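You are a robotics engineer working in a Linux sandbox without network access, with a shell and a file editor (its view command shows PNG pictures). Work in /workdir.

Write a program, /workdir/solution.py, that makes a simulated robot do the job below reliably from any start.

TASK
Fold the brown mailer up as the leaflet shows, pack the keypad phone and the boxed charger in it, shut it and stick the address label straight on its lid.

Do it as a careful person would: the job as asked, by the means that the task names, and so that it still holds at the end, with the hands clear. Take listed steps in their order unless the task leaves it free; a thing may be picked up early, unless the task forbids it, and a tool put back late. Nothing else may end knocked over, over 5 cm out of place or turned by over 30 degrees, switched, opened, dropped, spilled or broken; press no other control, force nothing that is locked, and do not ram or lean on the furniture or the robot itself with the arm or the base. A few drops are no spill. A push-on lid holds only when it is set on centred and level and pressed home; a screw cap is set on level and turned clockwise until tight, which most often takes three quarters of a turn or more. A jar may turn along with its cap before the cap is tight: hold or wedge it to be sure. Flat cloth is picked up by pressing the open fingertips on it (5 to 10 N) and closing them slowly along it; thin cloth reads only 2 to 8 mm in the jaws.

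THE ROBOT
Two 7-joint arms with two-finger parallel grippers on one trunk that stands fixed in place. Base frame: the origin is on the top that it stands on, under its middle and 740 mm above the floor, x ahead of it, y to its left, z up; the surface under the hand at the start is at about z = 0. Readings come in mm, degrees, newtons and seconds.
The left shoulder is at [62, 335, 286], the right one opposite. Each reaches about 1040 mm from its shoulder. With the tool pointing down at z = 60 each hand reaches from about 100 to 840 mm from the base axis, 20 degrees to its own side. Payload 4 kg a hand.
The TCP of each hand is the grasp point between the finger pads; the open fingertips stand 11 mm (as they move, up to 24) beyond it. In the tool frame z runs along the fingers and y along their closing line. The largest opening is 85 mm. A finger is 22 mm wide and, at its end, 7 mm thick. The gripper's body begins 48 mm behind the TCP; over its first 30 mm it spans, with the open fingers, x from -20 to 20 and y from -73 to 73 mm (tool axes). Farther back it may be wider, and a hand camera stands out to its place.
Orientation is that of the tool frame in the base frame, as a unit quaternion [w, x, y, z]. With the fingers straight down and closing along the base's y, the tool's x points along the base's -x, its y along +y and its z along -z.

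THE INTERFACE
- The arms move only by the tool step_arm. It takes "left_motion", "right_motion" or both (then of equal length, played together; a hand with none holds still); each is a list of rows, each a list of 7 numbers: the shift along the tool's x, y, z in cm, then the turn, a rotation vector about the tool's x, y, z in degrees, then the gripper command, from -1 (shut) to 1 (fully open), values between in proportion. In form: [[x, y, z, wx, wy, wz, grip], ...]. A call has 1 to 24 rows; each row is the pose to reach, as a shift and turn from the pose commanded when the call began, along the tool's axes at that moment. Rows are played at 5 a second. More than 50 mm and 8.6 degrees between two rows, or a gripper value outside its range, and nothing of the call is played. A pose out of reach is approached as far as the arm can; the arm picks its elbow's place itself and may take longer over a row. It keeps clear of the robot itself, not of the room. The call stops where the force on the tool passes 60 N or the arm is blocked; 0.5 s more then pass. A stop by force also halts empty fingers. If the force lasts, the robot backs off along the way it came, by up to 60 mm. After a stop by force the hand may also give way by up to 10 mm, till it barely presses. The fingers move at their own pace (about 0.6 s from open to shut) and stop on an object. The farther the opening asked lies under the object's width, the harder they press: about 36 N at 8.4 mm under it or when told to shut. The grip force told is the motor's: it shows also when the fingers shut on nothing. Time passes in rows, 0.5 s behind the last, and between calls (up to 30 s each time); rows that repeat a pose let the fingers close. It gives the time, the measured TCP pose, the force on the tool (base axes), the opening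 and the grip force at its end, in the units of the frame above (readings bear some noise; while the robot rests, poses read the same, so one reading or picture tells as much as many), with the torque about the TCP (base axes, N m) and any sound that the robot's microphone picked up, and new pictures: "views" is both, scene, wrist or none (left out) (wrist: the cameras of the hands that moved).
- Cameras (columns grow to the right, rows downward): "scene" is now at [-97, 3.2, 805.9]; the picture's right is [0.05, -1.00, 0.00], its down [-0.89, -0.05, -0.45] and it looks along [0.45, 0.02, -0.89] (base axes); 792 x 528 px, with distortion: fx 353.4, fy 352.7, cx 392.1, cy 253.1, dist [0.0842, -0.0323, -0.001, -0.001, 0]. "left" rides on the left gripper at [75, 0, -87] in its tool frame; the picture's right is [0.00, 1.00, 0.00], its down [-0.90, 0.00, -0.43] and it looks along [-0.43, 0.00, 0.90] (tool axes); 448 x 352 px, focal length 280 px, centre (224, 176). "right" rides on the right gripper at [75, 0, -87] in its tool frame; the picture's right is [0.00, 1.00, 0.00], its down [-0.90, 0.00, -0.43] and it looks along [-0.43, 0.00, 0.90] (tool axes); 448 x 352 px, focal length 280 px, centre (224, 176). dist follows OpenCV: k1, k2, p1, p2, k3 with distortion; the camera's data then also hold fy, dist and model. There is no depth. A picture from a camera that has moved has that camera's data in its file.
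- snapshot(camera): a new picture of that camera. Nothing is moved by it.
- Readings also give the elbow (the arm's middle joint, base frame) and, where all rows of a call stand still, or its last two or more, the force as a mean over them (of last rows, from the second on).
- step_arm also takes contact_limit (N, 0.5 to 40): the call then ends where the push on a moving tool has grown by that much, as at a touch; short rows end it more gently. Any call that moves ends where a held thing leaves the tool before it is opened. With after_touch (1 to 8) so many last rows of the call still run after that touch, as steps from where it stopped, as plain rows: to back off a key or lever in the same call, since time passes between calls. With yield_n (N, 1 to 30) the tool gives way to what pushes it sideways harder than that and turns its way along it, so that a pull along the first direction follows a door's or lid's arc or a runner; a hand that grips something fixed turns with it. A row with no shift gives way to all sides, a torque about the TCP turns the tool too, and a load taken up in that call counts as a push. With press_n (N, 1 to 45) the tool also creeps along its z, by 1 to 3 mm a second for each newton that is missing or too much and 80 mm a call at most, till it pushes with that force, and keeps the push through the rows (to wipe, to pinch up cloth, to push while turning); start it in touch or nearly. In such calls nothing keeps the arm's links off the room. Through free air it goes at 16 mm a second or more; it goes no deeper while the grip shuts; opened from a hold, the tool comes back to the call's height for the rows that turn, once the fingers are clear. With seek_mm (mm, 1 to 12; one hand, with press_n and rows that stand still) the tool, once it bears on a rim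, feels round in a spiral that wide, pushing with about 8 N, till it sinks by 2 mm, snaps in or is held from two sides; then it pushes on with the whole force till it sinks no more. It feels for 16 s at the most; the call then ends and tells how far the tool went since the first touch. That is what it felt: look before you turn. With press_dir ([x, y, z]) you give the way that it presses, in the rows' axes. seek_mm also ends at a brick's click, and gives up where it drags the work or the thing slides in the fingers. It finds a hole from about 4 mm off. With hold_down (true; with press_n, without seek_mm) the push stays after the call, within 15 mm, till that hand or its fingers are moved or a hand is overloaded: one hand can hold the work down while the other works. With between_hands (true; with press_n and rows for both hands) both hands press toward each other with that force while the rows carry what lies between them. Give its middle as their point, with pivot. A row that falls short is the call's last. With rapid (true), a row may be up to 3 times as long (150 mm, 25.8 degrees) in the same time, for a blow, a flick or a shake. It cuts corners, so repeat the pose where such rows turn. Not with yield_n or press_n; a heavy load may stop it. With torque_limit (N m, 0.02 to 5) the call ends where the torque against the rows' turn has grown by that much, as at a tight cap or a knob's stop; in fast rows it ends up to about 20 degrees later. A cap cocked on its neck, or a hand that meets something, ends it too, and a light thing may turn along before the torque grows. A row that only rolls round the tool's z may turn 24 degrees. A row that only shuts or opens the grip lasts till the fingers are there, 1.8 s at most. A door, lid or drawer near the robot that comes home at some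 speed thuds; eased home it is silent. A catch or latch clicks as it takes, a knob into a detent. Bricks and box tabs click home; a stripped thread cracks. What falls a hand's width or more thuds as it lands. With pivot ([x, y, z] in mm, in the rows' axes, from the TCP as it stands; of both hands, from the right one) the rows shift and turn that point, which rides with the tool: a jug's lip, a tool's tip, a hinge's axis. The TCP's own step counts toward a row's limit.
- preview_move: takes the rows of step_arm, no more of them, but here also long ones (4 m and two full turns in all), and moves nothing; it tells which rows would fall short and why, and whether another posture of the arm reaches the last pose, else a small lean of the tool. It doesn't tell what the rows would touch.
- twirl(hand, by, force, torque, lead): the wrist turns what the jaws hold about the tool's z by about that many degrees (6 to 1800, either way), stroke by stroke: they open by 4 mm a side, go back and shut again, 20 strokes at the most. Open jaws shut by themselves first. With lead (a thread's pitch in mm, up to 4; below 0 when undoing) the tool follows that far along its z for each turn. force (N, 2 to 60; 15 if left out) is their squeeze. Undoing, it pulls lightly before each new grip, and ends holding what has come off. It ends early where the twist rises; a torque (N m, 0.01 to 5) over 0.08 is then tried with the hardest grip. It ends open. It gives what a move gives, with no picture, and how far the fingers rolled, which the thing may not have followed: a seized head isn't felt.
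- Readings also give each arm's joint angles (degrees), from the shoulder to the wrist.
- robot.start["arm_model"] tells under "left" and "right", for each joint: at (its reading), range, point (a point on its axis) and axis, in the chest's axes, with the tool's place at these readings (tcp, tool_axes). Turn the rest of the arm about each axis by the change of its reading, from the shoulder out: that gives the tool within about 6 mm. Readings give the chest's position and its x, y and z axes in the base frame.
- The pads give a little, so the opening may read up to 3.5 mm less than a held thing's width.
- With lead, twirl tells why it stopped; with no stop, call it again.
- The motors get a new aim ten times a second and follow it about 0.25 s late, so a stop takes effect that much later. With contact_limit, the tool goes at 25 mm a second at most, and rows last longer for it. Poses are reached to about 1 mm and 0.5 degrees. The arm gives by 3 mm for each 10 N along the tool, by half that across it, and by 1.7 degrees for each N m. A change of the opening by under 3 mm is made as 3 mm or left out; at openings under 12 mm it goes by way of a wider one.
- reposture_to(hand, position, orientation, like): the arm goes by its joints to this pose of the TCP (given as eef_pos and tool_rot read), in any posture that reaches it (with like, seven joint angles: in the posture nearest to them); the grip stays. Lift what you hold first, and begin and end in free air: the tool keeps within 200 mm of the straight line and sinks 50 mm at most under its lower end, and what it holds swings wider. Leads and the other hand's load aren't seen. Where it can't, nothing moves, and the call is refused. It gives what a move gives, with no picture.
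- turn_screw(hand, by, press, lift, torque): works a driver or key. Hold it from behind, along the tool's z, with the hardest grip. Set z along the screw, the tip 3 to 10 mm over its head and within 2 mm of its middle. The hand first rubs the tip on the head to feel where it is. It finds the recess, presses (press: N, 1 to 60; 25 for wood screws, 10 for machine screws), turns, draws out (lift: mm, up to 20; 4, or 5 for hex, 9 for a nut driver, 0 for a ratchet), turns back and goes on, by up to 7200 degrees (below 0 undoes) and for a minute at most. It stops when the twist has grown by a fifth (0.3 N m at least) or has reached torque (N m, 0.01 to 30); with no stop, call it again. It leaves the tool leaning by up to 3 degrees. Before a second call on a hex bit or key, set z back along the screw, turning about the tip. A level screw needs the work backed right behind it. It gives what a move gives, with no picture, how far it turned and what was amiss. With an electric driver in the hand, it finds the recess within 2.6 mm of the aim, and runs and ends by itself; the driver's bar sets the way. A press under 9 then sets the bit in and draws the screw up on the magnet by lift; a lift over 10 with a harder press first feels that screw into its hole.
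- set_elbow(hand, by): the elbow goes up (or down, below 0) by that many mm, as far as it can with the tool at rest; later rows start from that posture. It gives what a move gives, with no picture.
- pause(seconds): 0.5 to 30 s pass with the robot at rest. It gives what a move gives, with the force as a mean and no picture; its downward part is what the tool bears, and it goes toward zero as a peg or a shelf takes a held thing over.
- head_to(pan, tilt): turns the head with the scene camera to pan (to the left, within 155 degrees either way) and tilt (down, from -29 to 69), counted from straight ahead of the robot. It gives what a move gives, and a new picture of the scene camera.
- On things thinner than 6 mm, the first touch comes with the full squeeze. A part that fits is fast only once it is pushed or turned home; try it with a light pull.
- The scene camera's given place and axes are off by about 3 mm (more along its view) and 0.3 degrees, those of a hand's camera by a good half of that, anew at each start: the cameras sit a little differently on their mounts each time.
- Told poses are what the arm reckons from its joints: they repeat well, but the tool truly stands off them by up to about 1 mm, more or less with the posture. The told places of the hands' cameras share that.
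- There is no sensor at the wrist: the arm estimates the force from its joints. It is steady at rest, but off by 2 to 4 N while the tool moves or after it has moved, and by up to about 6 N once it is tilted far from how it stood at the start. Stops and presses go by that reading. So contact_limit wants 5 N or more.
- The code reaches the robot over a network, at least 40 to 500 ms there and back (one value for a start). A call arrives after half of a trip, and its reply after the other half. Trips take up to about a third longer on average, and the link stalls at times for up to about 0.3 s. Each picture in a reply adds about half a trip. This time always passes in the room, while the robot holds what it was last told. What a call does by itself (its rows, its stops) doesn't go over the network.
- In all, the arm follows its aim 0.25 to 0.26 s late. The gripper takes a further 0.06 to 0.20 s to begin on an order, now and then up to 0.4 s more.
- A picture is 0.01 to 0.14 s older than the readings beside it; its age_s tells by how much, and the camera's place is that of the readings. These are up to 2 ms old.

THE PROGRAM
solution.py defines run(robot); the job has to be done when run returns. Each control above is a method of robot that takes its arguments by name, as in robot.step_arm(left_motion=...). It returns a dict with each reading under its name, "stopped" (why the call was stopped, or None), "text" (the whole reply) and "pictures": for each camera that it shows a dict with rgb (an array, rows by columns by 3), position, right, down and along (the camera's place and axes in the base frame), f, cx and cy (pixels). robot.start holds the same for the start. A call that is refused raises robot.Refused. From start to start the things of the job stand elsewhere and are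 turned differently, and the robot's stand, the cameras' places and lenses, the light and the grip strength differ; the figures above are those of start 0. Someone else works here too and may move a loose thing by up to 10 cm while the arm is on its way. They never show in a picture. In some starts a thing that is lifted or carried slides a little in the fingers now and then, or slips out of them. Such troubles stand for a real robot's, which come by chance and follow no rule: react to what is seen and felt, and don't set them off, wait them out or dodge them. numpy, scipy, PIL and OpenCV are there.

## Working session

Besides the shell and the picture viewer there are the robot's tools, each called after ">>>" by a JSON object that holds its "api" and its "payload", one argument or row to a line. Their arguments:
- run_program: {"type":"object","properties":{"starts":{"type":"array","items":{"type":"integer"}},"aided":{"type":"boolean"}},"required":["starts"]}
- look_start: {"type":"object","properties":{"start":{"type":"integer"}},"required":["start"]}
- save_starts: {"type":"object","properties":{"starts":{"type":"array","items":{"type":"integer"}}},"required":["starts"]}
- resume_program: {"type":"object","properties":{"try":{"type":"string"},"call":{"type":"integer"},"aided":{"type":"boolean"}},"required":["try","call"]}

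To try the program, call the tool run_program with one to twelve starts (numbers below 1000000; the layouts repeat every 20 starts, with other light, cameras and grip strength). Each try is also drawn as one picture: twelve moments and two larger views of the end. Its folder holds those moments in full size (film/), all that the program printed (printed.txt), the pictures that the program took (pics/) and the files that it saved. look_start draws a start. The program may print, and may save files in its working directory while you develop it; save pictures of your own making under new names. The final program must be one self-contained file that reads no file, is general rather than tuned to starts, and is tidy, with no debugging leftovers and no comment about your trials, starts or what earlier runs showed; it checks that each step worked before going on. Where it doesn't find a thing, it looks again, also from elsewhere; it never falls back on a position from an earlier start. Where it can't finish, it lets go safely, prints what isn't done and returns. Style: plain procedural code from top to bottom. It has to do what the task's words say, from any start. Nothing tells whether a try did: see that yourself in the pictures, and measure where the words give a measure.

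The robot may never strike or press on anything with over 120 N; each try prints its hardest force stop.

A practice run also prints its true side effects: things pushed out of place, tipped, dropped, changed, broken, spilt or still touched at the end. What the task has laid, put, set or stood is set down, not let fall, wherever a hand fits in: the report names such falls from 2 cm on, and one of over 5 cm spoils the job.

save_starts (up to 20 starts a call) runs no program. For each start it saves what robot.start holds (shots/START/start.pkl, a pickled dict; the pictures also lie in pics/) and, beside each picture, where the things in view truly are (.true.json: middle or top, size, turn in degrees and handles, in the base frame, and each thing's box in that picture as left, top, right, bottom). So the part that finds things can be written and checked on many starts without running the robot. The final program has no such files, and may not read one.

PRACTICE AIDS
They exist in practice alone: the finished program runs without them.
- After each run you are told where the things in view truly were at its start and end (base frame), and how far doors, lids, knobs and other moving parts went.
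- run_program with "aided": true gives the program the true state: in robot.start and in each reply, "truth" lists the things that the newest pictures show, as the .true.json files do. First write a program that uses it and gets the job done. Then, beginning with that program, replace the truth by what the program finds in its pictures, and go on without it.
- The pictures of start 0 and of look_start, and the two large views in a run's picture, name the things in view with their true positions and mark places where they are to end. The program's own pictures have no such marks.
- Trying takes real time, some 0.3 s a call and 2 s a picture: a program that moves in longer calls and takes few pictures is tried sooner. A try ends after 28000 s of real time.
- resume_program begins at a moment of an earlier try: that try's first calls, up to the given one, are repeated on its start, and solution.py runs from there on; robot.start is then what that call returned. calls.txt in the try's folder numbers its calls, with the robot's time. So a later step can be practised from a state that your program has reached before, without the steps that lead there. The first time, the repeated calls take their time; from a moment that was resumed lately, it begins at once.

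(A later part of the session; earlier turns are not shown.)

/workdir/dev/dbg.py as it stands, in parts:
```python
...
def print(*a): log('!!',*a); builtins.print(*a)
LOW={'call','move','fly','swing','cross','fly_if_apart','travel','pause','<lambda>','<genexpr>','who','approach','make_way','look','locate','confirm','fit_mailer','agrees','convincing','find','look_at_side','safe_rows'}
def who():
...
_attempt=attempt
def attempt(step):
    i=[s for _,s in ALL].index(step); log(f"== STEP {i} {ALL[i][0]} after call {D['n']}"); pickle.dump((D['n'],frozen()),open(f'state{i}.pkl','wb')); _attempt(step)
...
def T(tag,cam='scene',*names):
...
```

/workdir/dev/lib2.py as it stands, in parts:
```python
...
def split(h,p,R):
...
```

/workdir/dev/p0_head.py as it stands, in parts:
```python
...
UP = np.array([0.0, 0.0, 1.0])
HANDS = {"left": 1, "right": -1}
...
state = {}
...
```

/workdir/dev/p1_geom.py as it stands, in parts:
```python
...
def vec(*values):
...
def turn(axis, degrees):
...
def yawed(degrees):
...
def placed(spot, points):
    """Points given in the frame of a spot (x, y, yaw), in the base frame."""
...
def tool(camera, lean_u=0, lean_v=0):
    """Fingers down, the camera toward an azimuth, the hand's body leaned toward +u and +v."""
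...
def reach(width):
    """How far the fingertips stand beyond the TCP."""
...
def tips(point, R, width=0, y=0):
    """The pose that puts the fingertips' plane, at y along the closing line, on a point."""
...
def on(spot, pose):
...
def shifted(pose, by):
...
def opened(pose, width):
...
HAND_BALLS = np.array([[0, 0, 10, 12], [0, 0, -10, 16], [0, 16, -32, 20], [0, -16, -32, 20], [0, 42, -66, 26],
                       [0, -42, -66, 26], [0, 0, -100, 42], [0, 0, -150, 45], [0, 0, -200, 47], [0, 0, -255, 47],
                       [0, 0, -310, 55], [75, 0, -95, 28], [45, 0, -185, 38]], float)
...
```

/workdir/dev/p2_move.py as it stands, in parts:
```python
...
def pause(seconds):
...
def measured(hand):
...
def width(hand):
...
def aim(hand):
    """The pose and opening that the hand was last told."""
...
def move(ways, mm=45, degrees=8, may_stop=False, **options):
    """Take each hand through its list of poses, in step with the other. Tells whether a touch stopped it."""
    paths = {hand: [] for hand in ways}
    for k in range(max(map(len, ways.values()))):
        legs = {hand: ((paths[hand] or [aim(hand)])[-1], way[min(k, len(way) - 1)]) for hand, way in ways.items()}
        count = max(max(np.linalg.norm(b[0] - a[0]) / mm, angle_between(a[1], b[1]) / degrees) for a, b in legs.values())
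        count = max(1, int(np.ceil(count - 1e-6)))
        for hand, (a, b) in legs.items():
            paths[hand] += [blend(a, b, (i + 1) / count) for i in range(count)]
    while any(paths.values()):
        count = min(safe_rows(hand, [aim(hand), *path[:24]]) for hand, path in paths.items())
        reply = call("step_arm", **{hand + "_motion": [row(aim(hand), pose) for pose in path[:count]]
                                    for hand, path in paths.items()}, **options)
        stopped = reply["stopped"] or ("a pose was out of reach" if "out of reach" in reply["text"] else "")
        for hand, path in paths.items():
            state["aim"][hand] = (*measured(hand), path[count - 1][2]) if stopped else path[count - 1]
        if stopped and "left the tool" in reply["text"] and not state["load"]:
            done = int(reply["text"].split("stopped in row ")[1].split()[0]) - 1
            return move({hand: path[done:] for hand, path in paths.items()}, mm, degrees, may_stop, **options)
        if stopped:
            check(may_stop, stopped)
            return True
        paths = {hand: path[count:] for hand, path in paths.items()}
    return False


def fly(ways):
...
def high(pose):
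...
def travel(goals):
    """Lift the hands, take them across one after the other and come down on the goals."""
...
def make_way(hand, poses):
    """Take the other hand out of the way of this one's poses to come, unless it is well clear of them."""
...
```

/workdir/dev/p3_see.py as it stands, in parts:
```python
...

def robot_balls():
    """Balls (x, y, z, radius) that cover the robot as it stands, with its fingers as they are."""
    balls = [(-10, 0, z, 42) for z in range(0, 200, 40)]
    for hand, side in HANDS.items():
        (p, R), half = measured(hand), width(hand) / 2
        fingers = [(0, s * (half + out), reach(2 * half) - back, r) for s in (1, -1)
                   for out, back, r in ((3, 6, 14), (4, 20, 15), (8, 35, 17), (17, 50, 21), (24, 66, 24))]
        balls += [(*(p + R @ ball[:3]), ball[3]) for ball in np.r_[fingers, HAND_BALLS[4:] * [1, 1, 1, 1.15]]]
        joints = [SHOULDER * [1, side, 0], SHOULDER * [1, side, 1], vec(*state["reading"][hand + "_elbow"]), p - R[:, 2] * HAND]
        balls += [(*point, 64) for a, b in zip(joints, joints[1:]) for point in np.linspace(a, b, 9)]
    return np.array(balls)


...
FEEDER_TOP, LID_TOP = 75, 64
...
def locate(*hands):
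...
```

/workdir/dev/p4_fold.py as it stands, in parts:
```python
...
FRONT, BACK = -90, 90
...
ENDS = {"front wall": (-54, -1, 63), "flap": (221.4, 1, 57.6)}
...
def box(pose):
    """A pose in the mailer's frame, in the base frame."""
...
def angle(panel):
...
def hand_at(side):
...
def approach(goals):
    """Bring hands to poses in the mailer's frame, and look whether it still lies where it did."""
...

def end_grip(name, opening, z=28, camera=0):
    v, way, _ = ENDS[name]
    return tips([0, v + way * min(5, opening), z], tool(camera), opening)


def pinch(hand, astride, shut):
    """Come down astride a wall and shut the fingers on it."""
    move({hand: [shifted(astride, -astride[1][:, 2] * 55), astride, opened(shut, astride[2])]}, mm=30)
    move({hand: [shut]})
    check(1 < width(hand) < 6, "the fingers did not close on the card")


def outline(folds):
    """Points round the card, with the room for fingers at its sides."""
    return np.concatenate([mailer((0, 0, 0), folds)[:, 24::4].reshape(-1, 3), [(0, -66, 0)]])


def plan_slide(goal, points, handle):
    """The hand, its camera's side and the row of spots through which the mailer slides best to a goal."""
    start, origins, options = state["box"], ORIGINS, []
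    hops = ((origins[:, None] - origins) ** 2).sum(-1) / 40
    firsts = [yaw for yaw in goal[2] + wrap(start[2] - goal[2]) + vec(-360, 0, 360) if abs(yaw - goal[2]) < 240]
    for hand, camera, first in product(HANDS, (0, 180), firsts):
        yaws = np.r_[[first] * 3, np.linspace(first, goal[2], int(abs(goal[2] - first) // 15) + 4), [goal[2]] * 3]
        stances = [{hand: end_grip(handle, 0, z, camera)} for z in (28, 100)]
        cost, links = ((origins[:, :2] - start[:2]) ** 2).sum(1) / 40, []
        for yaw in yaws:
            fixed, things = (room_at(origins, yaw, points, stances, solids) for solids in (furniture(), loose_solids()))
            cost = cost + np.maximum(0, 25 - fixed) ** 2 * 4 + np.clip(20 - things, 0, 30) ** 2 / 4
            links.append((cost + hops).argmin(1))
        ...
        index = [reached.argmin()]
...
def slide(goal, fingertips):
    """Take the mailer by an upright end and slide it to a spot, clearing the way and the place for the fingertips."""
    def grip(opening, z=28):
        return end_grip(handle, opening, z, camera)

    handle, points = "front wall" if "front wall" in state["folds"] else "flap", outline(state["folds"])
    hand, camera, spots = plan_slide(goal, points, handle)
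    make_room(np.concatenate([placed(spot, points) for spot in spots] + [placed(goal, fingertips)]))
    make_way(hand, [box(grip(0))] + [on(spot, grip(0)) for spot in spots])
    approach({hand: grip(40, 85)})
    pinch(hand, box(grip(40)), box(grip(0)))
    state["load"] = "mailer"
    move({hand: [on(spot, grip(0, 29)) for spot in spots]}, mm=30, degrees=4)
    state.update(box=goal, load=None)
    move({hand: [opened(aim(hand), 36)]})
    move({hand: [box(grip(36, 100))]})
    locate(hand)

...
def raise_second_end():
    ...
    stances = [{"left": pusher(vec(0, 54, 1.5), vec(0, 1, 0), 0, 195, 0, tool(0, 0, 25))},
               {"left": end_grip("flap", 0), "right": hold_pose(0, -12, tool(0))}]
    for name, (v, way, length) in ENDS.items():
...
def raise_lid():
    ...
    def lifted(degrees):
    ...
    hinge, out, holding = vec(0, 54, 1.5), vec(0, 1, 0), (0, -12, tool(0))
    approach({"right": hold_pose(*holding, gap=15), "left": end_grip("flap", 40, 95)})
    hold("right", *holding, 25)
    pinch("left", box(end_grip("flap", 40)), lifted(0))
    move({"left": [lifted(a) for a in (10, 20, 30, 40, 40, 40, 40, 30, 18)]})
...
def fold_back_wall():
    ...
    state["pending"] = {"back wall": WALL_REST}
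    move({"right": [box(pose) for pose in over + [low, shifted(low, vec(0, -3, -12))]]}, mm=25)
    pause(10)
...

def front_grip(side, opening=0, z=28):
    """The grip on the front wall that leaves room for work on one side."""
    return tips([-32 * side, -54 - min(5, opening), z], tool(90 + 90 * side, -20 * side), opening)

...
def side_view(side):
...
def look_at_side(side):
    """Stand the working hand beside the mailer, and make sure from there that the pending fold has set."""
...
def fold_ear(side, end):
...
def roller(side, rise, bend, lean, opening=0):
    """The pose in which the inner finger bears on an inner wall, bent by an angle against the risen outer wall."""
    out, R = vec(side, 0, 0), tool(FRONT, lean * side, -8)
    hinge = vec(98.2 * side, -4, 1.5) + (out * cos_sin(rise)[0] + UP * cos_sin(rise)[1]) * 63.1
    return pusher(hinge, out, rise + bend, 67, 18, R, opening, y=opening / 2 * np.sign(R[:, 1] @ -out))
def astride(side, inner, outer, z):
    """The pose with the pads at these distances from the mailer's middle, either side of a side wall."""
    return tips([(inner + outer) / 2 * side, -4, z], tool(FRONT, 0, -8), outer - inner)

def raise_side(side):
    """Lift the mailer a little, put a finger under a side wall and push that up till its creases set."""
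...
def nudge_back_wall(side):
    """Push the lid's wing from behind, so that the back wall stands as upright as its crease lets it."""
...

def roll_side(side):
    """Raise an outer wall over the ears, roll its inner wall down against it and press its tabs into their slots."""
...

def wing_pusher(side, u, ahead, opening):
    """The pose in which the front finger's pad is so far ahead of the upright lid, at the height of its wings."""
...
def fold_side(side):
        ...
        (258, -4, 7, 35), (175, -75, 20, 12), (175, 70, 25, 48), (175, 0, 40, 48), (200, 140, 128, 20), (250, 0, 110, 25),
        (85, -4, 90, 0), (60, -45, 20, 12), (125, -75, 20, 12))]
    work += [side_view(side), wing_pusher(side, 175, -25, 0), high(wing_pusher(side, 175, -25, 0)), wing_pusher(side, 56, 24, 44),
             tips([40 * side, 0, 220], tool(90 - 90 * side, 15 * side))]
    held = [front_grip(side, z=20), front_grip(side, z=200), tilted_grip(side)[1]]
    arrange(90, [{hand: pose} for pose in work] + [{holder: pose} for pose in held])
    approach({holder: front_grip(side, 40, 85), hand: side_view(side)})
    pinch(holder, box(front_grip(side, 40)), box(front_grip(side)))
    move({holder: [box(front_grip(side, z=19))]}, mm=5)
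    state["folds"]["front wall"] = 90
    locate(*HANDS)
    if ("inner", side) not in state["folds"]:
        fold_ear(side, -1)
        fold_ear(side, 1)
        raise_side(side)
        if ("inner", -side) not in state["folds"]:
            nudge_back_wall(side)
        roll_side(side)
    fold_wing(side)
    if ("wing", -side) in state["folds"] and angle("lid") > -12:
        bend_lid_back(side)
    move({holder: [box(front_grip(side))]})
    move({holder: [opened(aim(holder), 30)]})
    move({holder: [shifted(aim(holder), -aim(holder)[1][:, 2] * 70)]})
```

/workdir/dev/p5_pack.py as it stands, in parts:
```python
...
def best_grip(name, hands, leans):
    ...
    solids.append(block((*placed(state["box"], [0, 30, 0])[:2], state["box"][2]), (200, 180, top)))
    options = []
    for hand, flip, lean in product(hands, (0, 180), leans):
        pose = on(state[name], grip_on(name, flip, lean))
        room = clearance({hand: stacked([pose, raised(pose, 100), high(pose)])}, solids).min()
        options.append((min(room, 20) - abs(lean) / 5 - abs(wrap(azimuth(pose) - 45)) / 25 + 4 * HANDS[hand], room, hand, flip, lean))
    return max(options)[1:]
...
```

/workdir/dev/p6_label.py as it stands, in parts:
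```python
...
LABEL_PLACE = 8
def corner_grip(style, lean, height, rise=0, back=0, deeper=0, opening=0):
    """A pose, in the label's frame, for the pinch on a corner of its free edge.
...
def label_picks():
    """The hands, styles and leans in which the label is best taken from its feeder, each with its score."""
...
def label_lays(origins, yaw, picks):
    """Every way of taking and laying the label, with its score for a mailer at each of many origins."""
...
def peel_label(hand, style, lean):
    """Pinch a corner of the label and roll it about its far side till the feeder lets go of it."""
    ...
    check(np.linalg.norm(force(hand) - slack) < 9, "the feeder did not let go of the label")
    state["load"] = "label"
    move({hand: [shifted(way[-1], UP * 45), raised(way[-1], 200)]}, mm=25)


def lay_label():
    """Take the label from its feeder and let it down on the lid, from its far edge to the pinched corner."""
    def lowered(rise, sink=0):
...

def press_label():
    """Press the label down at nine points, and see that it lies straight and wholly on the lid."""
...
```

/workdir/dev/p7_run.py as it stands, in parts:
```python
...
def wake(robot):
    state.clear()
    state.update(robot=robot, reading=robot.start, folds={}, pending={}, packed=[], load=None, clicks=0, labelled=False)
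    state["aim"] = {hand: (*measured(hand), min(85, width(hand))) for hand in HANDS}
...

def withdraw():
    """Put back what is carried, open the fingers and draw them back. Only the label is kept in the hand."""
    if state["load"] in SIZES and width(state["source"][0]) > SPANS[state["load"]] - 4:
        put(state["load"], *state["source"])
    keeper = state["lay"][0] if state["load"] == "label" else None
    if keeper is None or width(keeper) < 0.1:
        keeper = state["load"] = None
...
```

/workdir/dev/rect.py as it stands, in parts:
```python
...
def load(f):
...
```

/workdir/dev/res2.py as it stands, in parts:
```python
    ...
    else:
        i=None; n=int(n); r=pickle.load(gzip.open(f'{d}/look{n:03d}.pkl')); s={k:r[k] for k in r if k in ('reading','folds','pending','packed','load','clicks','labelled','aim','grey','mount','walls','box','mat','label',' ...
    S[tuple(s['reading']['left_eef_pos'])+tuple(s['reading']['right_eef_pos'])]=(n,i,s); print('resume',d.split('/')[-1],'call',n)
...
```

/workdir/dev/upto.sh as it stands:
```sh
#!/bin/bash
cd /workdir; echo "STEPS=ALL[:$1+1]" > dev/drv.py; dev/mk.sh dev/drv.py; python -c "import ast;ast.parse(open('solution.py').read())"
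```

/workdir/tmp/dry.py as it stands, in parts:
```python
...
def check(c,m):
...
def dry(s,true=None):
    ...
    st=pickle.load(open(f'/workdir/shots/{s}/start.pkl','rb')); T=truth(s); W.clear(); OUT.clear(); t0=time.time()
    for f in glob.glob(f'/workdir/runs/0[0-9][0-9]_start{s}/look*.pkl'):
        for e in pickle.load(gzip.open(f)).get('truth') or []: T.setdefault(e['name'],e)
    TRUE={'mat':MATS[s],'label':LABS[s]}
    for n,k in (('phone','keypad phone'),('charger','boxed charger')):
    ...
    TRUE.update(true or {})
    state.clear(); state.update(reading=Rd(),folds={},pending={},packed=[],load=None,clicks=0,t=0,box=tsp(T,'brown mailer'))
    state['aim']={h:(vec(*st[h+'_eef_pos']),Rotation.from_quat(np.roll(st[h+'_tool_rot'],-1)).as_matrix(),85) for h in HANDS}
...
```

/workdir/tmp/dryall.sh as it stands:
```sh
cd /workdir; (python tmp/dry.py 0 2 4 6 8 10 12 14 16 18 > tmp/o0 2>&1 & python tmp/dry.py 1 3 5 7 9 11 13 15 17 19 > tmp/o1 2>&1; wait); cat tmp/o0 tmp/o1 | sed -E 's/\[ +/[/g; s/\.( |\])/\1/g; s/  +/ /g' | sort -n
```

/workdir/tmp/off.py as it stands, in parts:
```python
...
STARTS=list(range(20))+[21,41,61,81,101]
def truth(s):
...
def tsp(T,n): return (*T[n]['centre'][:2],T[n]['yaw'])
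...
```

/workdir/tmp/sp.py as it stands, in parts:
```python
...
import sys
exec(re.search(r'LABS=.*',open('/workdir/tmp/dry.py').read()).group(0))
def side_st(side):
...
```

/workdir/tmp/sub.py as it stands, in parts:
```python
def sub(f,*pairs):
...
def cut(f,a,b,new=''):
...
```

View /workdir/tmp/a.png

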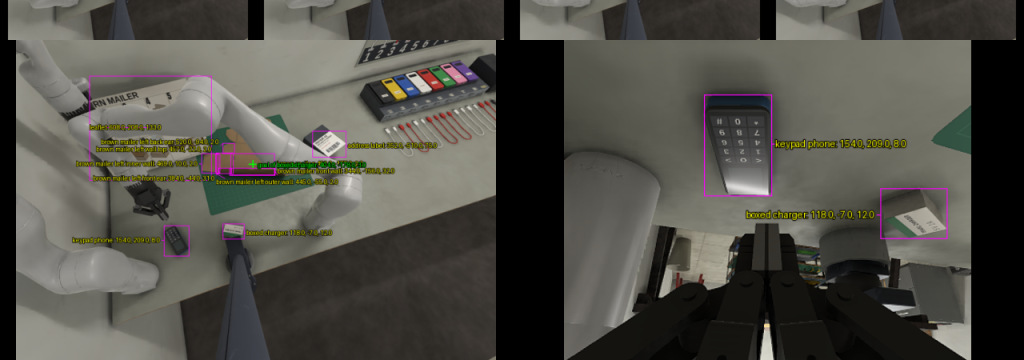

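```bash
cd /workdir && cat tmp/sub.py && cat > tmp/ed1.py <<'E'
exec(open('/workdir/tmp/sub.py').read())
cut('p2_move','''        stopped = reply["stopped"] or''','''        paths = {hand: path[count:]''','''        stopped = reply["stopped"] or ("a pose was out of reach" if "out of reach" in reply["text"] else "")
        state["aim"].update({hand: path[count - 1] for hand, path in paths.items()})
        if stopped:
            rest_of_way = {hand: paths.get(hand, [aim(hand)] * count) for hand in HANDS}
            state["aim"] = {hand: (*measured(hand), aim(hand)[2]) for hand in HANDS}
            if "left the tool" in stopped and not state["load"]:
                done = int(reply["text"].split("stopped in row ")[1].split()[0]) - 1
                return move({hand: way[done:] for hand, way in rest_of_way.items()}, mm, degrees, may_stop, **options)
            check(may_stop, stopped)
            return True
''')
sub('p3_see',('''        balls += [(*(p + R @ ball[:3]), ball[3]) for ball in np.r_[fingers, HAND_BALLS[4:] * [1, 1, 1, 1.15]]]
''','''        if state["load"] in LOAD_BALLS and state["source"][0] == hand:
            fingers += LOAD_BALLS[state["load"]]
        balls += [(*(p + R @ ball[:3]), ball[3]) for ball in np.r_[fingers, HAND_BALLS[4:] * [1, 1, 1, 1.15]]]
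'''),('''def robot_balls():
    """Balls (x, y, z, radius) that cover the robot as it stands, with its fingers as they are."""''','''LOAD_BALLS = {"phone": [(x, 0, 22, 33) for x in (-10, 15, 40, 70)], "charger": [(0, 0, 16, 48)], "label": [(0, 0, 55, 110)]}


def robot_balls():
    """Balls (x, y, z, radius) that cover the robot as it stands, with its fingers and what they carry."""'''))
sub('p4_fold',
('''def end_grip(name, opening, z=28, camera=0):
    v, way, _ = ENDS[name]
    return tips([0, v + way * min(5, opening), z], tool(camera), opening)


def pinch(hand, astride, shut):
    """Come down astride a wall and shut the fingers on it."""
    move({hand: [shifted(astride, -astride[1][:, 2] * 55), astride, opened(shut, astride[2])]}, mm=30)
    move({hand: [shut]})
    check(1 < width(hand) < 6, "the fingers did not close on the card")
''','''def end_grip(name, z=28, camera=0):
    return tips([0, ENDS[name][0], z], tool(camera))


def ajar(grip, back=0):
    """The open hand astride the upright end that a grip is on, leaned outward and drawn back along its fingers."""
    tip = grip[0] + grip[1][:, 2] * reach(0)
    R = turn([1, 0, 0], -13 * np.sign(tip[1])) @ grip[1]
    return tips(tip + [0, np.sign(tip[1]), 0] - R[:, 2] * back, R, 42)


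def pinch(hand, grip):
    """Come down astride an upright end and shut the fingers on it."""
    move({hand: [box(pose) for pose in (ajar(grip, 55), ajar(grip), opened(grip, 42))]}, mm=30)
    move({hand: [box(grip)]})
    check(1 < width(hand) < 6, "the fingers did not close on the card")


def release(hand, grip):
    move({hand: [box(grip)]})
    move({hand: [box(opened(grip, 42))]})
    move({hand: [box(ajar(grip)), box(ajar(grip, 75))]})
'''),
('''{hand: end_grip(handle, 0, z, camera)} for z in (28, 100)]''','''{hand: pose} for pose in (end_grip(handle, 28, camera), ajar(end_grip(handle, 28, camera), 75))]'''),
('''    def grip(opening, z=28):
        return end_grip(handle, opening, z, camera)

    handle''','''    handle'''),
('''    make_way(hand, [box(grip(0))] + [on(spot, grip(0)) for spot in spots])
    approach({hand: grip(40, 85)})
    pinch(hand, box(grip(40)), box(grip(0)))
    state["load"] = "mailer"
    move({hand: [on(spot, grip(0, 29)) for spot in spots]}, mm=30, degrees=4)
    state.update(box=goal, load=None)
    move({hand: [opened(aim(hand), 36)]})
    move({hand: [box(grip(36, 100))]})
''','''    grip = end_grip(handle, 28, camera)
    make_way(hand, [box(grip)] + [on(spot, grip) for spot in spots])
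    approach({hand: ajar(grip, 60)})
    pinch(hand, grip)
    state["load"] = "mailer"
    move({hand: [on(spot, shifted(grip, UP)) for spot in spots]}, mm=30, degrees=4)
    state.update(box=goal, load=None)
    release(hand, grip)
'''),
('''{"left": end_grip("flap", 0), "right"''','''{"left": ajar(end_grip("flap")), "right"'''),
('''"left": end_grip("flap", 40, 95)})''','''"left": ajar(end_grip("flap"), 65)})'''),
('''    pinch("left", box(end_grip("flap", 40)), lifted(0))''','''    pinch("left", end_grip("flap"))'''),
('''shifted(low, vec(0, -3, -12))''','''shifted(low, vec(0, -9, -25))'''),
('''def front_grip(side, opening=0, z=28):''','''def front_grip(side, z=28):'''),
('''tips([-32 * side, -54 - min(5, opening), z], tool(90 + 90 * side, -20 * side), opening)''','''tips([-32 * side, -54, z], tool(90 + 90 * side, -20 * side))'''),
('''tool(FRONT, lean * side, -8)
    hinge = vec(98.2 * side, -4, 1.5)''','''tool(FRONT, lean * side, -16)
    hinge = vec(98.2 * side, -15, 1.5)'''),
('''-4, z], tool(FRONT, 0, -8), outer - inner)''','''-8 - z / 10, z], tool(FRONT, 0, -16), outer - inner)'''),
('''        (85, -4, 90, 0), (60, -45, 20, 12), (125, -75, 20, 12))]
''','''        (60, -45, 20, 12), (125, -75, 20, 12))]
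    work += [astride(side, 60, 120, 100), astride(side, 90, 100, 10), roller(side, 4, 20, 35)]
'''),
('''front_grip(side, z=200), tilted_grip''','''high(ajar(front_grip(side), 75)), tilted_grip'''),
('''    approach({holder: front_grip(side, 40, 85), hand: side_view(side)})
    pinch(holder, box(front_grip(side, 40)), box(front_grip(side)))
''','''    approach({holder: ajar(front_grip(side), 60), hand: side_view(side)})
    pinch(holder, front_grip(side))
'''),
('''    if ("inner", side) not in state["folds"]:
        fold_ear(side, -1)
        fold_ear(side, 1)
        raise_side(side)
        if ("inner", -side) not in state["folds"]:
            nudge_back_wall(side)
        roll_side(side)
''','''    if side not in state["locked"]:
        fold_ear(side, -1)
        fold_ear(side, 1)
        raise_side(side)
        if not state["locked"]:
            nudge_back_wall(side)
        lock_side(side)
'''),
('''    move({holder: [box(front_grip(side))]})
    move({holder: [opened(aim(holder), 30)]})
    move({holder: [shifted(aim(holder), -aim(holder)[1][:, 2] * 70)]})''','''    release(holder, front_grip(side))'''),
)
cut('p4_fold','def roll_side(side):','def wing_pusher','''def side_folds(side, outer, top, inner):
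    return {("outer", side): outer, ("top", side): top, ("inner", side): inner}


def roll_side(side):
    """Raise an outer wall over the ears and roll its inner wall down against it, till its tabs find their slots."""
    def through(*steps, mm=6):
        move({hand: [box(astride(side, *step)) for step in steps]}, mm=mm, may_stop=True)

    hand, lift = hand_at(side), 8 if state["locked"] else 0
    if ("inner", side) in state["folds"]:
        through((62, 147, 115), (62, 147, 40), (20, 103, 50), (20, 103, 61), (45, 103, 61), mm=15)
    else:
        fly({hand: [box(tips([250 * side, -8, z], tool(FRONT, 25 * side))) for z in (110, 35)]})
        steps = (20, 15, 25), (32, 25, 25), (46, 35, 25), (60, 40, 20), (72, 42, 14, 20), (84, 44, 7, 40), (93, 48, 0, 62)
        move({hand: [box(roller(side, *step)) for step in steps]}, mm=25)
        move({hand: [box(roller(side, 93, bend, 0, 62)) for bend in (66, 82)]}, mm=10)
        through((53, 113, 60))
    state["folds"].update(side_folds(side, 50, 45, 60))
    state["pending"] = side_folds(side, 90, 82, 98)
    through((54, 104, 50), (59, 102, 39), (66, 101, 29), (72, 100, 19 - lift), (78, 100, 19 - lift / 2), (84, 100, 19))
    through((92.2, 97.2, 19))
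    for _ in range(4):
        if width(hand) > 11:
            through((94.7, 94.7, 19))
            pause(1.5)
    if width(hand) < 11:
        through(*[(94.7 - aim(hand)[2] / 2, 94.7 + aim(hand)[2] / 2, z) for z in (-2, -2, 10)], mm=4)
    through((82, 108, 14))
    through((82, 108, 85), mm=30)


def lock_side(side):
    """Roll a side wall and press on its top till its tabs click home."""
    hand, clicks = hand_at(side), state["clicks"]
    if angle(("outer", side)) < 75:
        roll_side(side)
        look_at_side(side)
    for depth in (53, 47):
        if depth == 53 or state["clicks"] == clicks:
            move({hand: [box(astride(side, 95, 95, z)) for z in (95, 73)]})
            move({hand: [box(astride(side, 95, 95, depth))]}, mm=5)
            move({hand: [box(astride(side, 95, 95, 95))]}, mm=20)
    check(state["clicks"] > clicks, "the side wall's tabs did not click home")
    state["locked"].append(side)
    state["folds"].update({"front wall": 90, "back wall": 88})


''')
sub('p5_pack',(''' + 4 * HANDS[hand], room''',''' + HANDS[hand] * bias, room'''),('''    options = []
    for hand, flip, lean in product(hands''','''    options, bias = [], np.clip(4 + state[name][1] / 25, -10, 10)
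    for hand, flip, lean in product(hands'''))
sub('p6_label',('''    state["load"] = "label"
''','''    state.update(load="label", source=(hand, way[-1]))
'''))
sub('p7_run',('packed=[], load','locked=[], packed=[], load'))
E
python tmp/ed1.py; sed -n '/^def move/,/^def fly/p' dev/p2_move.py; grep -n "stopped" runs/053_start165/log.txt | head -3 | cut -c1-200
```

```text
def sub(f,*pairs):
    f='/workdir/dev/'+f+'.py'; s=open(f).read()
    for a,b in pairs:
        assert a in s,(f,a)
        s=s.replace(a,b)
    open(f,'w').write(s)
def cut(f,a,b,new=''):
    f='/workdir/dev/'+f+'.py'; s=open(f).read(); i=s.index(a); j=s.index(b,i) if b else len(s)
    open(f,'w').write(s[:i]+new+s[j:])
def move(ways, mm=45, degrees=8, may_stop=False, **options):
    """Take each hand through its list of poses, in step with the other. Tells whether a touch stopped it."""
    paths = {hand: [] for hand in ways}
    for k in range(max(map(len, ways.values()))):
        legs = {hand: ((paths[hand] or [aim(hand)])[-1], way[min(k, len(way) - 1)]) for hand, way in ways.items()}
        count = max(max(np.linalg.norm(b[0] - a[0]) / mm, angle_between(a[1], b[1]) / degrees) for a, b in legs.values())
        count = max(1, int(np.ceil(count - 1e-6)))
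        for hand, (a, b) in legs.items():
            paths[hand] += [blend(a, b, (i + 1) / count) for i in range(count)]
    while any(paths.values()):
        count = min(safe_rows(hand, [aim(hand), *path[:24]]) for hand, path in paths.items())
        reply = call("step_arm", **{hand + "_motion": [row(aim(hand), pose) for pose in path[:count]]
                                    for hand, path in paths.items()}, **options)
        stopped = reply["stopped"] or ("a pose was out of reach" if "out of reach" in reply["text"] else "")
        state["aim"].update({hand: path[count - 1] for hand, path in paths.items()})
        if stopped:
            rest_of_way = {hand: paths.get(hand, [aim(hand)] * count) for hand in HANDS}
            state["aim"] = {hand: (*measured(hand), aim(hand)[2]) for hand in HANDS}
            if "left the tool" in stopped and not state["load"]:
                done = int(reply["text"].split("stopped in row ")[1].split()[0]) - 1
                return move({hand: way[done:] for hand, way in rest_of_way.items()}, mm, degrees, may_stop, **options)
            check(may_stop, stopped)
            return True
        paths = {hand: path[count:] for hand, path in paths.items()}
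    return False


def fly(ways):
166:!! m199 roll_side ['stopped in row 2 (right hand): the held thing left the tool; the commanded pose is now the measured one']
260:!! m299 roll_side ['stopped in row 10 (left hand): the held thing left the tool; the commanded pose is now the measured one']
288:!! m331 roll_side ['stopped in row 10 (left hand): the force on the tool passed its limit at 65 N (the readings are from after the stop); the commanded pose is now the me']
```

```bash
cd /workdir && cat > tmp/ed2.py <<'E'
exec(open('/workdir/tmp/sub.py').read())
sub('p2_move',('''            state["aim"] = {hand: (*measured(hand), aim(hand)[2]) for hand in HANDS}
''','''            state["aim"].update({hand: (*measured(hand), aim(hand)[2]) for hand in (HANDS if reply["stopped"] else paths)})
'''))
sub('p4_fold',('''    hand, clicks = hand_at(side), state["clicks"]
    if angle''','''    hand, tabs_home = hand_at(side), 2 * len(state["locked"])
    if angle'''),('''state["clicks"] == clicks:''','''state["clicks"] < tabs_home + 2:'''),('''state["clicks"] > clicks,''','''state["clicks"] > tabs_home,'''))
cut('p6_label','def lay_label():','def press_label','''def lowered(spot, height, share=0):
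    """The pose that holds the label with its far edge on a top, and the rest of it risen by a share of the most."""
    _, style, _, _, laying = state["lay"]
    return on(spot, corner_grip(style, laying, height, share * (90 - laying)))


def let_down(spot, height):
    """Let the hanging label down on a top, from its far edge to the pinched corner, and slip the fingers off it."""
    hand, state["load"] = state["lay"][0], None
    move({hand: [lowered(spot, height + 10, 1)]})
    move({hand: [lowered(spot, height, share) for share in np.linspace(1, 0, 8)] + [lowered(spot, height - 2.5)]}, mm=6)
    move({hand: [opened(aim(hand), 14)]})
    move({hand: [shifted(aim(hand), yawed(spot[2]) @ vec(0, -40, 20))]}, mm=5)


def lay_label():
    """Take the label from its feeder and lay it on the lid."""
    def target():
        return (*placed(state["box"], [LABEL_PLACE, 0, 0])[:2], state["box"][2] + state["lay"][3])

    if state["load"] != "label":
        lays = label_lays(vec([*state["box"][:2], 0]), state["box"][2], label_picks())
        state["lay"] = max(lays, key=lambda lay: lay[0])[1:]
        peel_label(*state["lay"][:3])
    hand = state["lay"][0]
    make_way(hand, [lowered(target(), LID_TOP)])
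    travel({hand: lowered(target(), LID_TOP + 30, 1)})
    locate(*HANDS)
    check(width(hand) > 0.1, "the label slipped")
    let_down(target(), LID_TOP)


''')
sub('p7_run',('''def attempt(step):''','''def give_up():
    """Let go of everything; a label that is still in the hand goes back on its feeder."""
    try:
        withdraw()
        if state["load"] == "label":
            travel({state["lay"][0]: lowered(state["label"], FEEDER_TOP + 30, 1)})
            let_down(state["label"], FEEDER_TOP)
    except Trouble as trouble:
        print(f"The hands could not be cleared: {trouble}.")


def attempt(step):'''),('''            try:
                withdraw()
            except Trouble as trouble:
                print(f"The hands could not be cleared: {trouble}.")
            return
''','''            give_up()
            return
'''))
s=open('/workdir/tmp/dry.py').read()
s=s.replace('''    for f in glob.glob(f'/workdir/runs/0[0-9][0-9]_start{s}/look*.pkl'):
        for e in pickle.load(gzip.open(f)).get('truth') or []: T.setdefault(e['name'],e)
''','''    T={**pickle.load(open('/workdir/tmp/things.pkl','rb')).get(s,{}),**T}
''').replace("pending={},packed","pending={},locked=[],packed")
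open('/workdir/tmp/dry.py','w').write(s)
s=open('/workdir/dev/res2.py').read().replace("'packed',","'packed','locked',"); open('/workdir/dev/res2.py','w').write(s)
E
python tmp/ed2.py; cat > tmp/things.py <<'E'
exec(open('/workdir/tmp/off.py').read())
A={}
for s in STARTS:
    for n,e in truth(s).items(): A.setdefault(s%20,{}).setdefault(n,e)
for d in sorted(glob.glob('/workdir/runs/0[4-9][0-9]_start*')):
    s=int(d.split('start')[-1])%20
    for f in sorted(glob.glob(d+'/look0[0-3]*.pkl')):
        try: r=pickle.load(gzip.open(f))
        except Exception: continue
        if r.get('folds') or r.get('who') not in('survey','seek','>seek'): continue
        for e in r.get('truth') or []: A.setdefault(s,{}).setdefault(e['name'],e)
pickle.dump(A,open('/workdir/tmp/things.pkl','wb'))
for s in range(20): print(s,*[vec(*tsp(A[s],n)) if n in A[s] else None for n in ('brown mailer','keypad phone','boxed charger')])
E
python tmp/things.py; time bash tmp/dryall.sh
```

```text
0 [ 214.  145. -125.] [ 553.  226. -118.] [ 470.  371. -157.]
1 [349.  45. 157.] [338. 489.   8.] [409. 345.  83.]
2 [ 334.   13. -115.] [ 135.  207. -126.] [273. 341.  20.]
3 [355. -53. -69.] [299. 298. -37.] [102. 131. -97.]
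4 [258.  10. -80.] [281. 338.  35.] [425. 373.  54.]
5 [344. 218. -84.] [167. 581. 146.] [375. 647. -42.]
6 [ 347. -177. -128.] [174.  26. 175.] [369.  63. -30.]
7 [287. 155.   9.] [501. 317.  97.] [543. 492. 147.]
8 [434.  13.  87.] [169. 229.  85.] [396. 405. 147.]
9 [289. -53.   6.] [ 301.  284. -151.] [430. 212.  46.]
10 [242.  54. -56.] [284. 304.   1.] [424. 341.  26.]
11 [255. -46. 162.] [199. 303. -58.] [375. 196. 139.]
12 [ 241.   40. -173.] [362. 196.   0.] [ 270.  282. -172.]
13 [ 331.   20. -179.] [299. 226. 157.] [455. 311. -82.]
14 [274. -85. -14.] [ 138.  167. -103.] [465. 278.  69.]
15 [488.  41.  98.] [457. 451. 151.] [ 266.  268. -125.]
16 [ 400.   33. -102.] [ 161.  197. -154.] [180. 412.  -1.]
17 [ 397. -177. -111.] [154. 209.  18.] [118.  -7.  63.]
18 [441. -66. 104.] [205. 146. 143.] [422. 321. 157.]
19 [315. 219.  65.] [247. 473.   1.] [ 424.  512. -100.]
Still running in the background as job /tmp/bash_jobs.1000/f2269641a17f (pid 10252).
```

```bash
tail -n +21 /tmp/bash_jobs.1000/f2269641a17f/stdout | sed -E 's/np\.[a-z0-9]+//g' | cut -c1-400; cat /tmp/bash_jobs.1000/f2269641a17f/stderr
```

```text
0 t771 cpu70 S[350 195 0] park phone left [450 600 240] park charger left [590 480 330] S[395 135 90] S[260 345 100] S[335 -60 90] lay right [1, 180, 15] 55 0 20 | >pick:lL6 slide:lj5 release:lj5 >fold_wing:rj0 bend_lid_back:lj-1
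1 t743 cpu70 S[425 -60 0] park charger left [310 580 90] S[440 120 90] S[365 210 110] S[350 15 80] lay right [-1, 180, 15] 25 0 30 | >rest:lj-41 release:rF0 slide:lF0 raise_side:rF7 fold_ear:lP7
2 t848 cpu80 S[380 30 10] park phone right [390 360 90] S[425 120 90] park phone left [390 500 90] S[305 315 100] park phone left [430 540 90] park charger left [190 -200 330] S[290 -60 70] S[395 -15 90] lay right [1, 0, 15] 35 0 20 | >rest:lj-29 >pick:rh-5 >slide:lj-4 slide:lj1 pick:lj-12 >put:lj5 >fold_wing:rj3
3 t800 cpu68 S[335 -120 -10] S[380 135 100] park phone left [370 460 270] park charger left [290 520 210] S[440 -240 100] S[440 -270 100] S[335 -60 90] lay right [1, 0, 30] 35 0 20 | >rest:rj-20 slide:rP-9 >slide:rj6 release:lh5 >raise_end:lh7 pick:lj1 >pick:lL7 release:lP-9 >slide:rP-2 fold_ear:rF2 raise_side:lP7 >fold_wing:lj3 fold_wing:lj-4 pick:lL7 >pack_charger:lL7
4 t762 cpu62 S[395 0 10] S[485 0 110] S[365 195 100] park phone left [370 540 0] park charger left [450 440 0] S[350 -60 80] lay right [1, 0, 30] 25 0 20 | >rest:lj-11 raise_side:rF4 fold_side:rF5 fold_wing:lj-3 release:rF5
5 t722 cpu59 S[395 60 0] S[425 195 90] S[470 0 90] S[455 -150 90] park phone left [210 640 150] lay right [1, 0, 60] 35 180 30 | release:rj5
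6 t857 cpu61 S[425 -285 0] S[440 45 90] park phone left [390 340 150] park charger left [450 380 240] S[425 -195 100] S[320 -300 80] S[395 0 90] park charger left [450 360 240] lay right [1, 180, 0] 55 180 30 | >rest:rj-13 slide:rP2 release:rP-22 raise_lid:lh2 >put:lL-0 set_down:lL-0 put:lL-0 slide:lL-0 >slide:lP-15 slide:lP-22 release:lj-3 >fold_side:lj-32 >fold_wing:lj7
7 t736 cpu49 S[365 -30 -10] S[425 135 100] park phone left [410 500 90] S[335 270 100] S[440 90 80] lay left [-1, 180, 30] 35 180 20 | release:lP-7
8 t760 cpu68 S[410 -60 0] park phone left [390 520 150] S[470 30 110] S[500 -165 100] S[485 -225 100] S[335 -60 90] lay right [1, 180, 30] 35 0 20 | >rest:lj-1 >slide:rj-2 >fold_wing:lj3
9 t820 cpu58 S[350 -135 -10] S[425 120 90] park phone left [390 440 120] park charger left [470 480 0] S[335 270 100] park phone left [470 460 270] S[305 -90 70] S[395 0 90] lay left [-1, 0, 0] 25 180 30 | >rest:rj-13 peel:rj6 release:lh5 >raise_end:lh7 >put:lL7 set_down:lL7 put:lL7 >pick:lL-11 >slide:lL7 slide:lP-8 release:lP-8 pick:lL-4 >slide:lP-1 >pack_charger:lL7
10 t775 cpu69 S[425 -105 0] park phone left [410 500 0] park charger left [430 400 0] S[425 120 90] S[500 -120 90] S[425 -255 90] S[410 0 100] lay right [1, 0, 60] 35 180 20 | >rest:lj-40 slide:rj-24 >slide:rj1 release:lP-2 >slide:rP-1 slide:rP-2 >fold_wing:lj1
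11 t793 cpu86 S[335 0 -10] park charger left [410 440 120] S[425 120 90] park phone left [330 440 300] S[365 105 100] S[305 -90 70] S[395 -15 90] lay right [1, 0, 15] 35 0 20 | >rest:lj-11 >rest:rj-2 pick:lj1 slide:lP-8 release:lP-8 >slide:lP-1
12 t783 cpu80 S[365 -210 0] park phone left [370 440 330] park charger left [470 400 180] S[425 120 90] S[380 90 100] S[350 -60 80] lay right [-1, 180, 45] 35 0 30 | >rest:lj-3 peel:rj-8 scoop:rh8 >slide:lP7 slide:lP-0 raise_lid:lh4 release:rP-0 fold_wing:lj-3
13 t792 cpu85 S[410 -195 0] S[410 120 90] park phone left [370 440 120] park charger left [450 460 210] S[380 45 100] S[305 -90 70] S[395 0 90] lay right [-1, 180, 60] 35 0 30 | >rest:lj-3 pick:lP1 release:rP3 slide:lP3
14 t780 cpu69 S[365 -15 0] S[455 -15 110] park phone left [390 420 270] S[365 105 100] S[305 -90 70] S[395 0 90] park charger left [430 440 60] lay right [-1, 0, 60] 35 0 30 | >rest:rj-26 >pick:lp2 pick:lp5 pick:lj2 >slide:lP-11 slide:lP-11 release:lP-12 >fold_back_wall:lP0 pick:lP-4
15 t765 cpu71 S[410 0 10] S[425 120 90] park charger left [350 540 240] S[500 -120 90] S[425 -255 90] S[440 0 100] lay right [1, 0, 60] 25 180 20 | >rest:lj-24 release:rh-18 >raise_end:rh-18 release:lP-0 >slide:rj1 >slide:rP7 slide:rP-0 >fold_wing:lj1 peel_label:rj-5
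16 t793 cpu70 S[410 -60 0] S[425 135 90] park phone left [370 540 180] S[425 0 100] S[365 -240 80] S[395 0 90] park charger right [370 380 330] lay right [-1, 180, 60] 25 0 30 | >rest:lj-1 >slide:lP3 pick:lj1 slide:lP-4 release:lP-4 >put:rh-5
17 t869 cpu71 S[395 -255 0] park phone left [450 320 270] park charger left [250 -20 60] S[410 45 80] park phone left [450 340 270] park charger left [370 380 0] S[380 15 100] S[335 -240 80] S[395 0 90] lay right [1, 180, 0] 35 180 20 | >pick:lL3 pick:lj5 slide:rj-34 release:rj-34 raise_lid:lh2 pick:lL3 >put:lL3 set_down:lL3 put:lL3 slide:lL3 >fold_back_wall:lL3 raise_side:rF4 fold_side:rF8 releas
18 t815 cpu67 S[410 -195 0] park phone left [410 440 180] S[410 120 90] park charger left [310 480 0] S[395 45 100] S[410 -285 90] S[395 -15 90] park charger left [410 440 0] lay right [1, 0, 15] 55 0 20 | >rest:lj-3 >raise_end:lh7 pick:lj6 >put:lL-1 set_down:lL-1 put:lL-1 slide:lL-1 release:rP3 >fold_back_wall:lL-1 slide:lP3 >fold_wing:lj-11
19 t743 cpu64 S[410 0 0] S[440 120 90] S[470 -15 90] S[440 -210 90] S[395 0 90] park phone left [310 600 0] lay right [-1, 180, 45] 25 0 30 | 

real	11m37.398s
user	22m5.909s
sys	0m28.332s
```

```bash
cd /workdir && cat > tmp/ed3.py <<'E'
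exec(open('/workdir/tmp/sub.py').read())
cut('p4_fold','def ajar(','def outline','''def way_off(grip):
    """The open hand's way off an upright end that a grip is on: up, and out past the flap of an upright lid."""
    out, dodge = np.sign(grip[0][1]), 26 if state["locked"] and angle("lid") > -12 else 6
    return [opened(shifted(grip, vec(0, out * v, z)), 38) for v, z in ((3, 0), (6, 44), (dodge, 54), (dodge, 68))]


def pinch(hand, grip):
    """Come down astride an upright end and shut the fingers on it."""
    move({hand: [box(pose) for pose in way_off(grip)[::-1] + [opened(grip, 38)]]}, mm=30)
    move({hand: [box(grip)]})
    check(1 < width(hand) < 6, "the fingers did not close on the card")


def release(hand, grip):
    move({hand: [box(grip)]})
    move({hand: [box(opened(grip, 38))]})
    move({hand: [box(pose) for pose in way_off(grip)]}, mm=30)


''')
sub('p4_fold',
('''ajar(end_grip(handle, 28, camera), 75))]''','''way_off(end_grip(handle, camera))[-1])]'''),
('end_grip(handle, 28, camera)','end_grip(handle, camera)'),
('''def end_grip(name, z=28, camera=0):
    return tips([0, ENDS[name][0], z]''','''def end_grip(name, camera=0):
    return tips([0, ENDS[name][0], 28]'''),
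('approach({hand: ajar(grip, 60)})','approach({hand: way_off(grip)[-1]})'),
('''{"left": ajar(end_grip("flap")), "right"''','''{"left": end_grip("flap"), "right"'''),
('''ajar(end_grip("flap"), 65)''','''way_off(end_grip("flap"))[-1]'''),
('''high(ajar(front_grip(side), 75))''','''high(way_off(front_grip(side))[-1])'''),
('''ajar(front_grip(side), 60)''','''way_off(front_grip(side))[-1]'''))
s=open('/workdir/dev/dbg.py').read()
s+='''
_move=move
def move(ways,*a,**k):
    r=_move(ways,*a,**k); f=sys._getframe(1).f_code.co_name
    for h in ways:
        if f=='through' and aim(h)[2]<10: T(f"roll g{state['reading'][h+'_gripper_force']}",h)
    return r
'''
s=s.replace("'safe_rows'}","'safe_rows','through'}").replace("TRIES=3","TRIES=3")
open('/workdir/dev/dbg.py','w').write(s)
E
python tmp/ed3.py; grep -n "ajar" dev/p*.py; dev/upto.sh 13; python tmp/dry.py 19 | cut -c1-300; (bash tmp/dryall.sh > tmp/dry.out 2>&1 &) 
```

```text
dev/p5_pack.py:218:    check(angle("lid") > 86, "the lid stands ajar")
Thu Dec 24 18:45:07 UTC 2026
19 t750 cpu68 S[410   0   0] S[440 120  90] S[470 -15  90] S[ 440 -210   90] S[395   0  90] park phone left [310. 600.   0.] lay right [-1, 180, 45] 25 0 30 | 
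```

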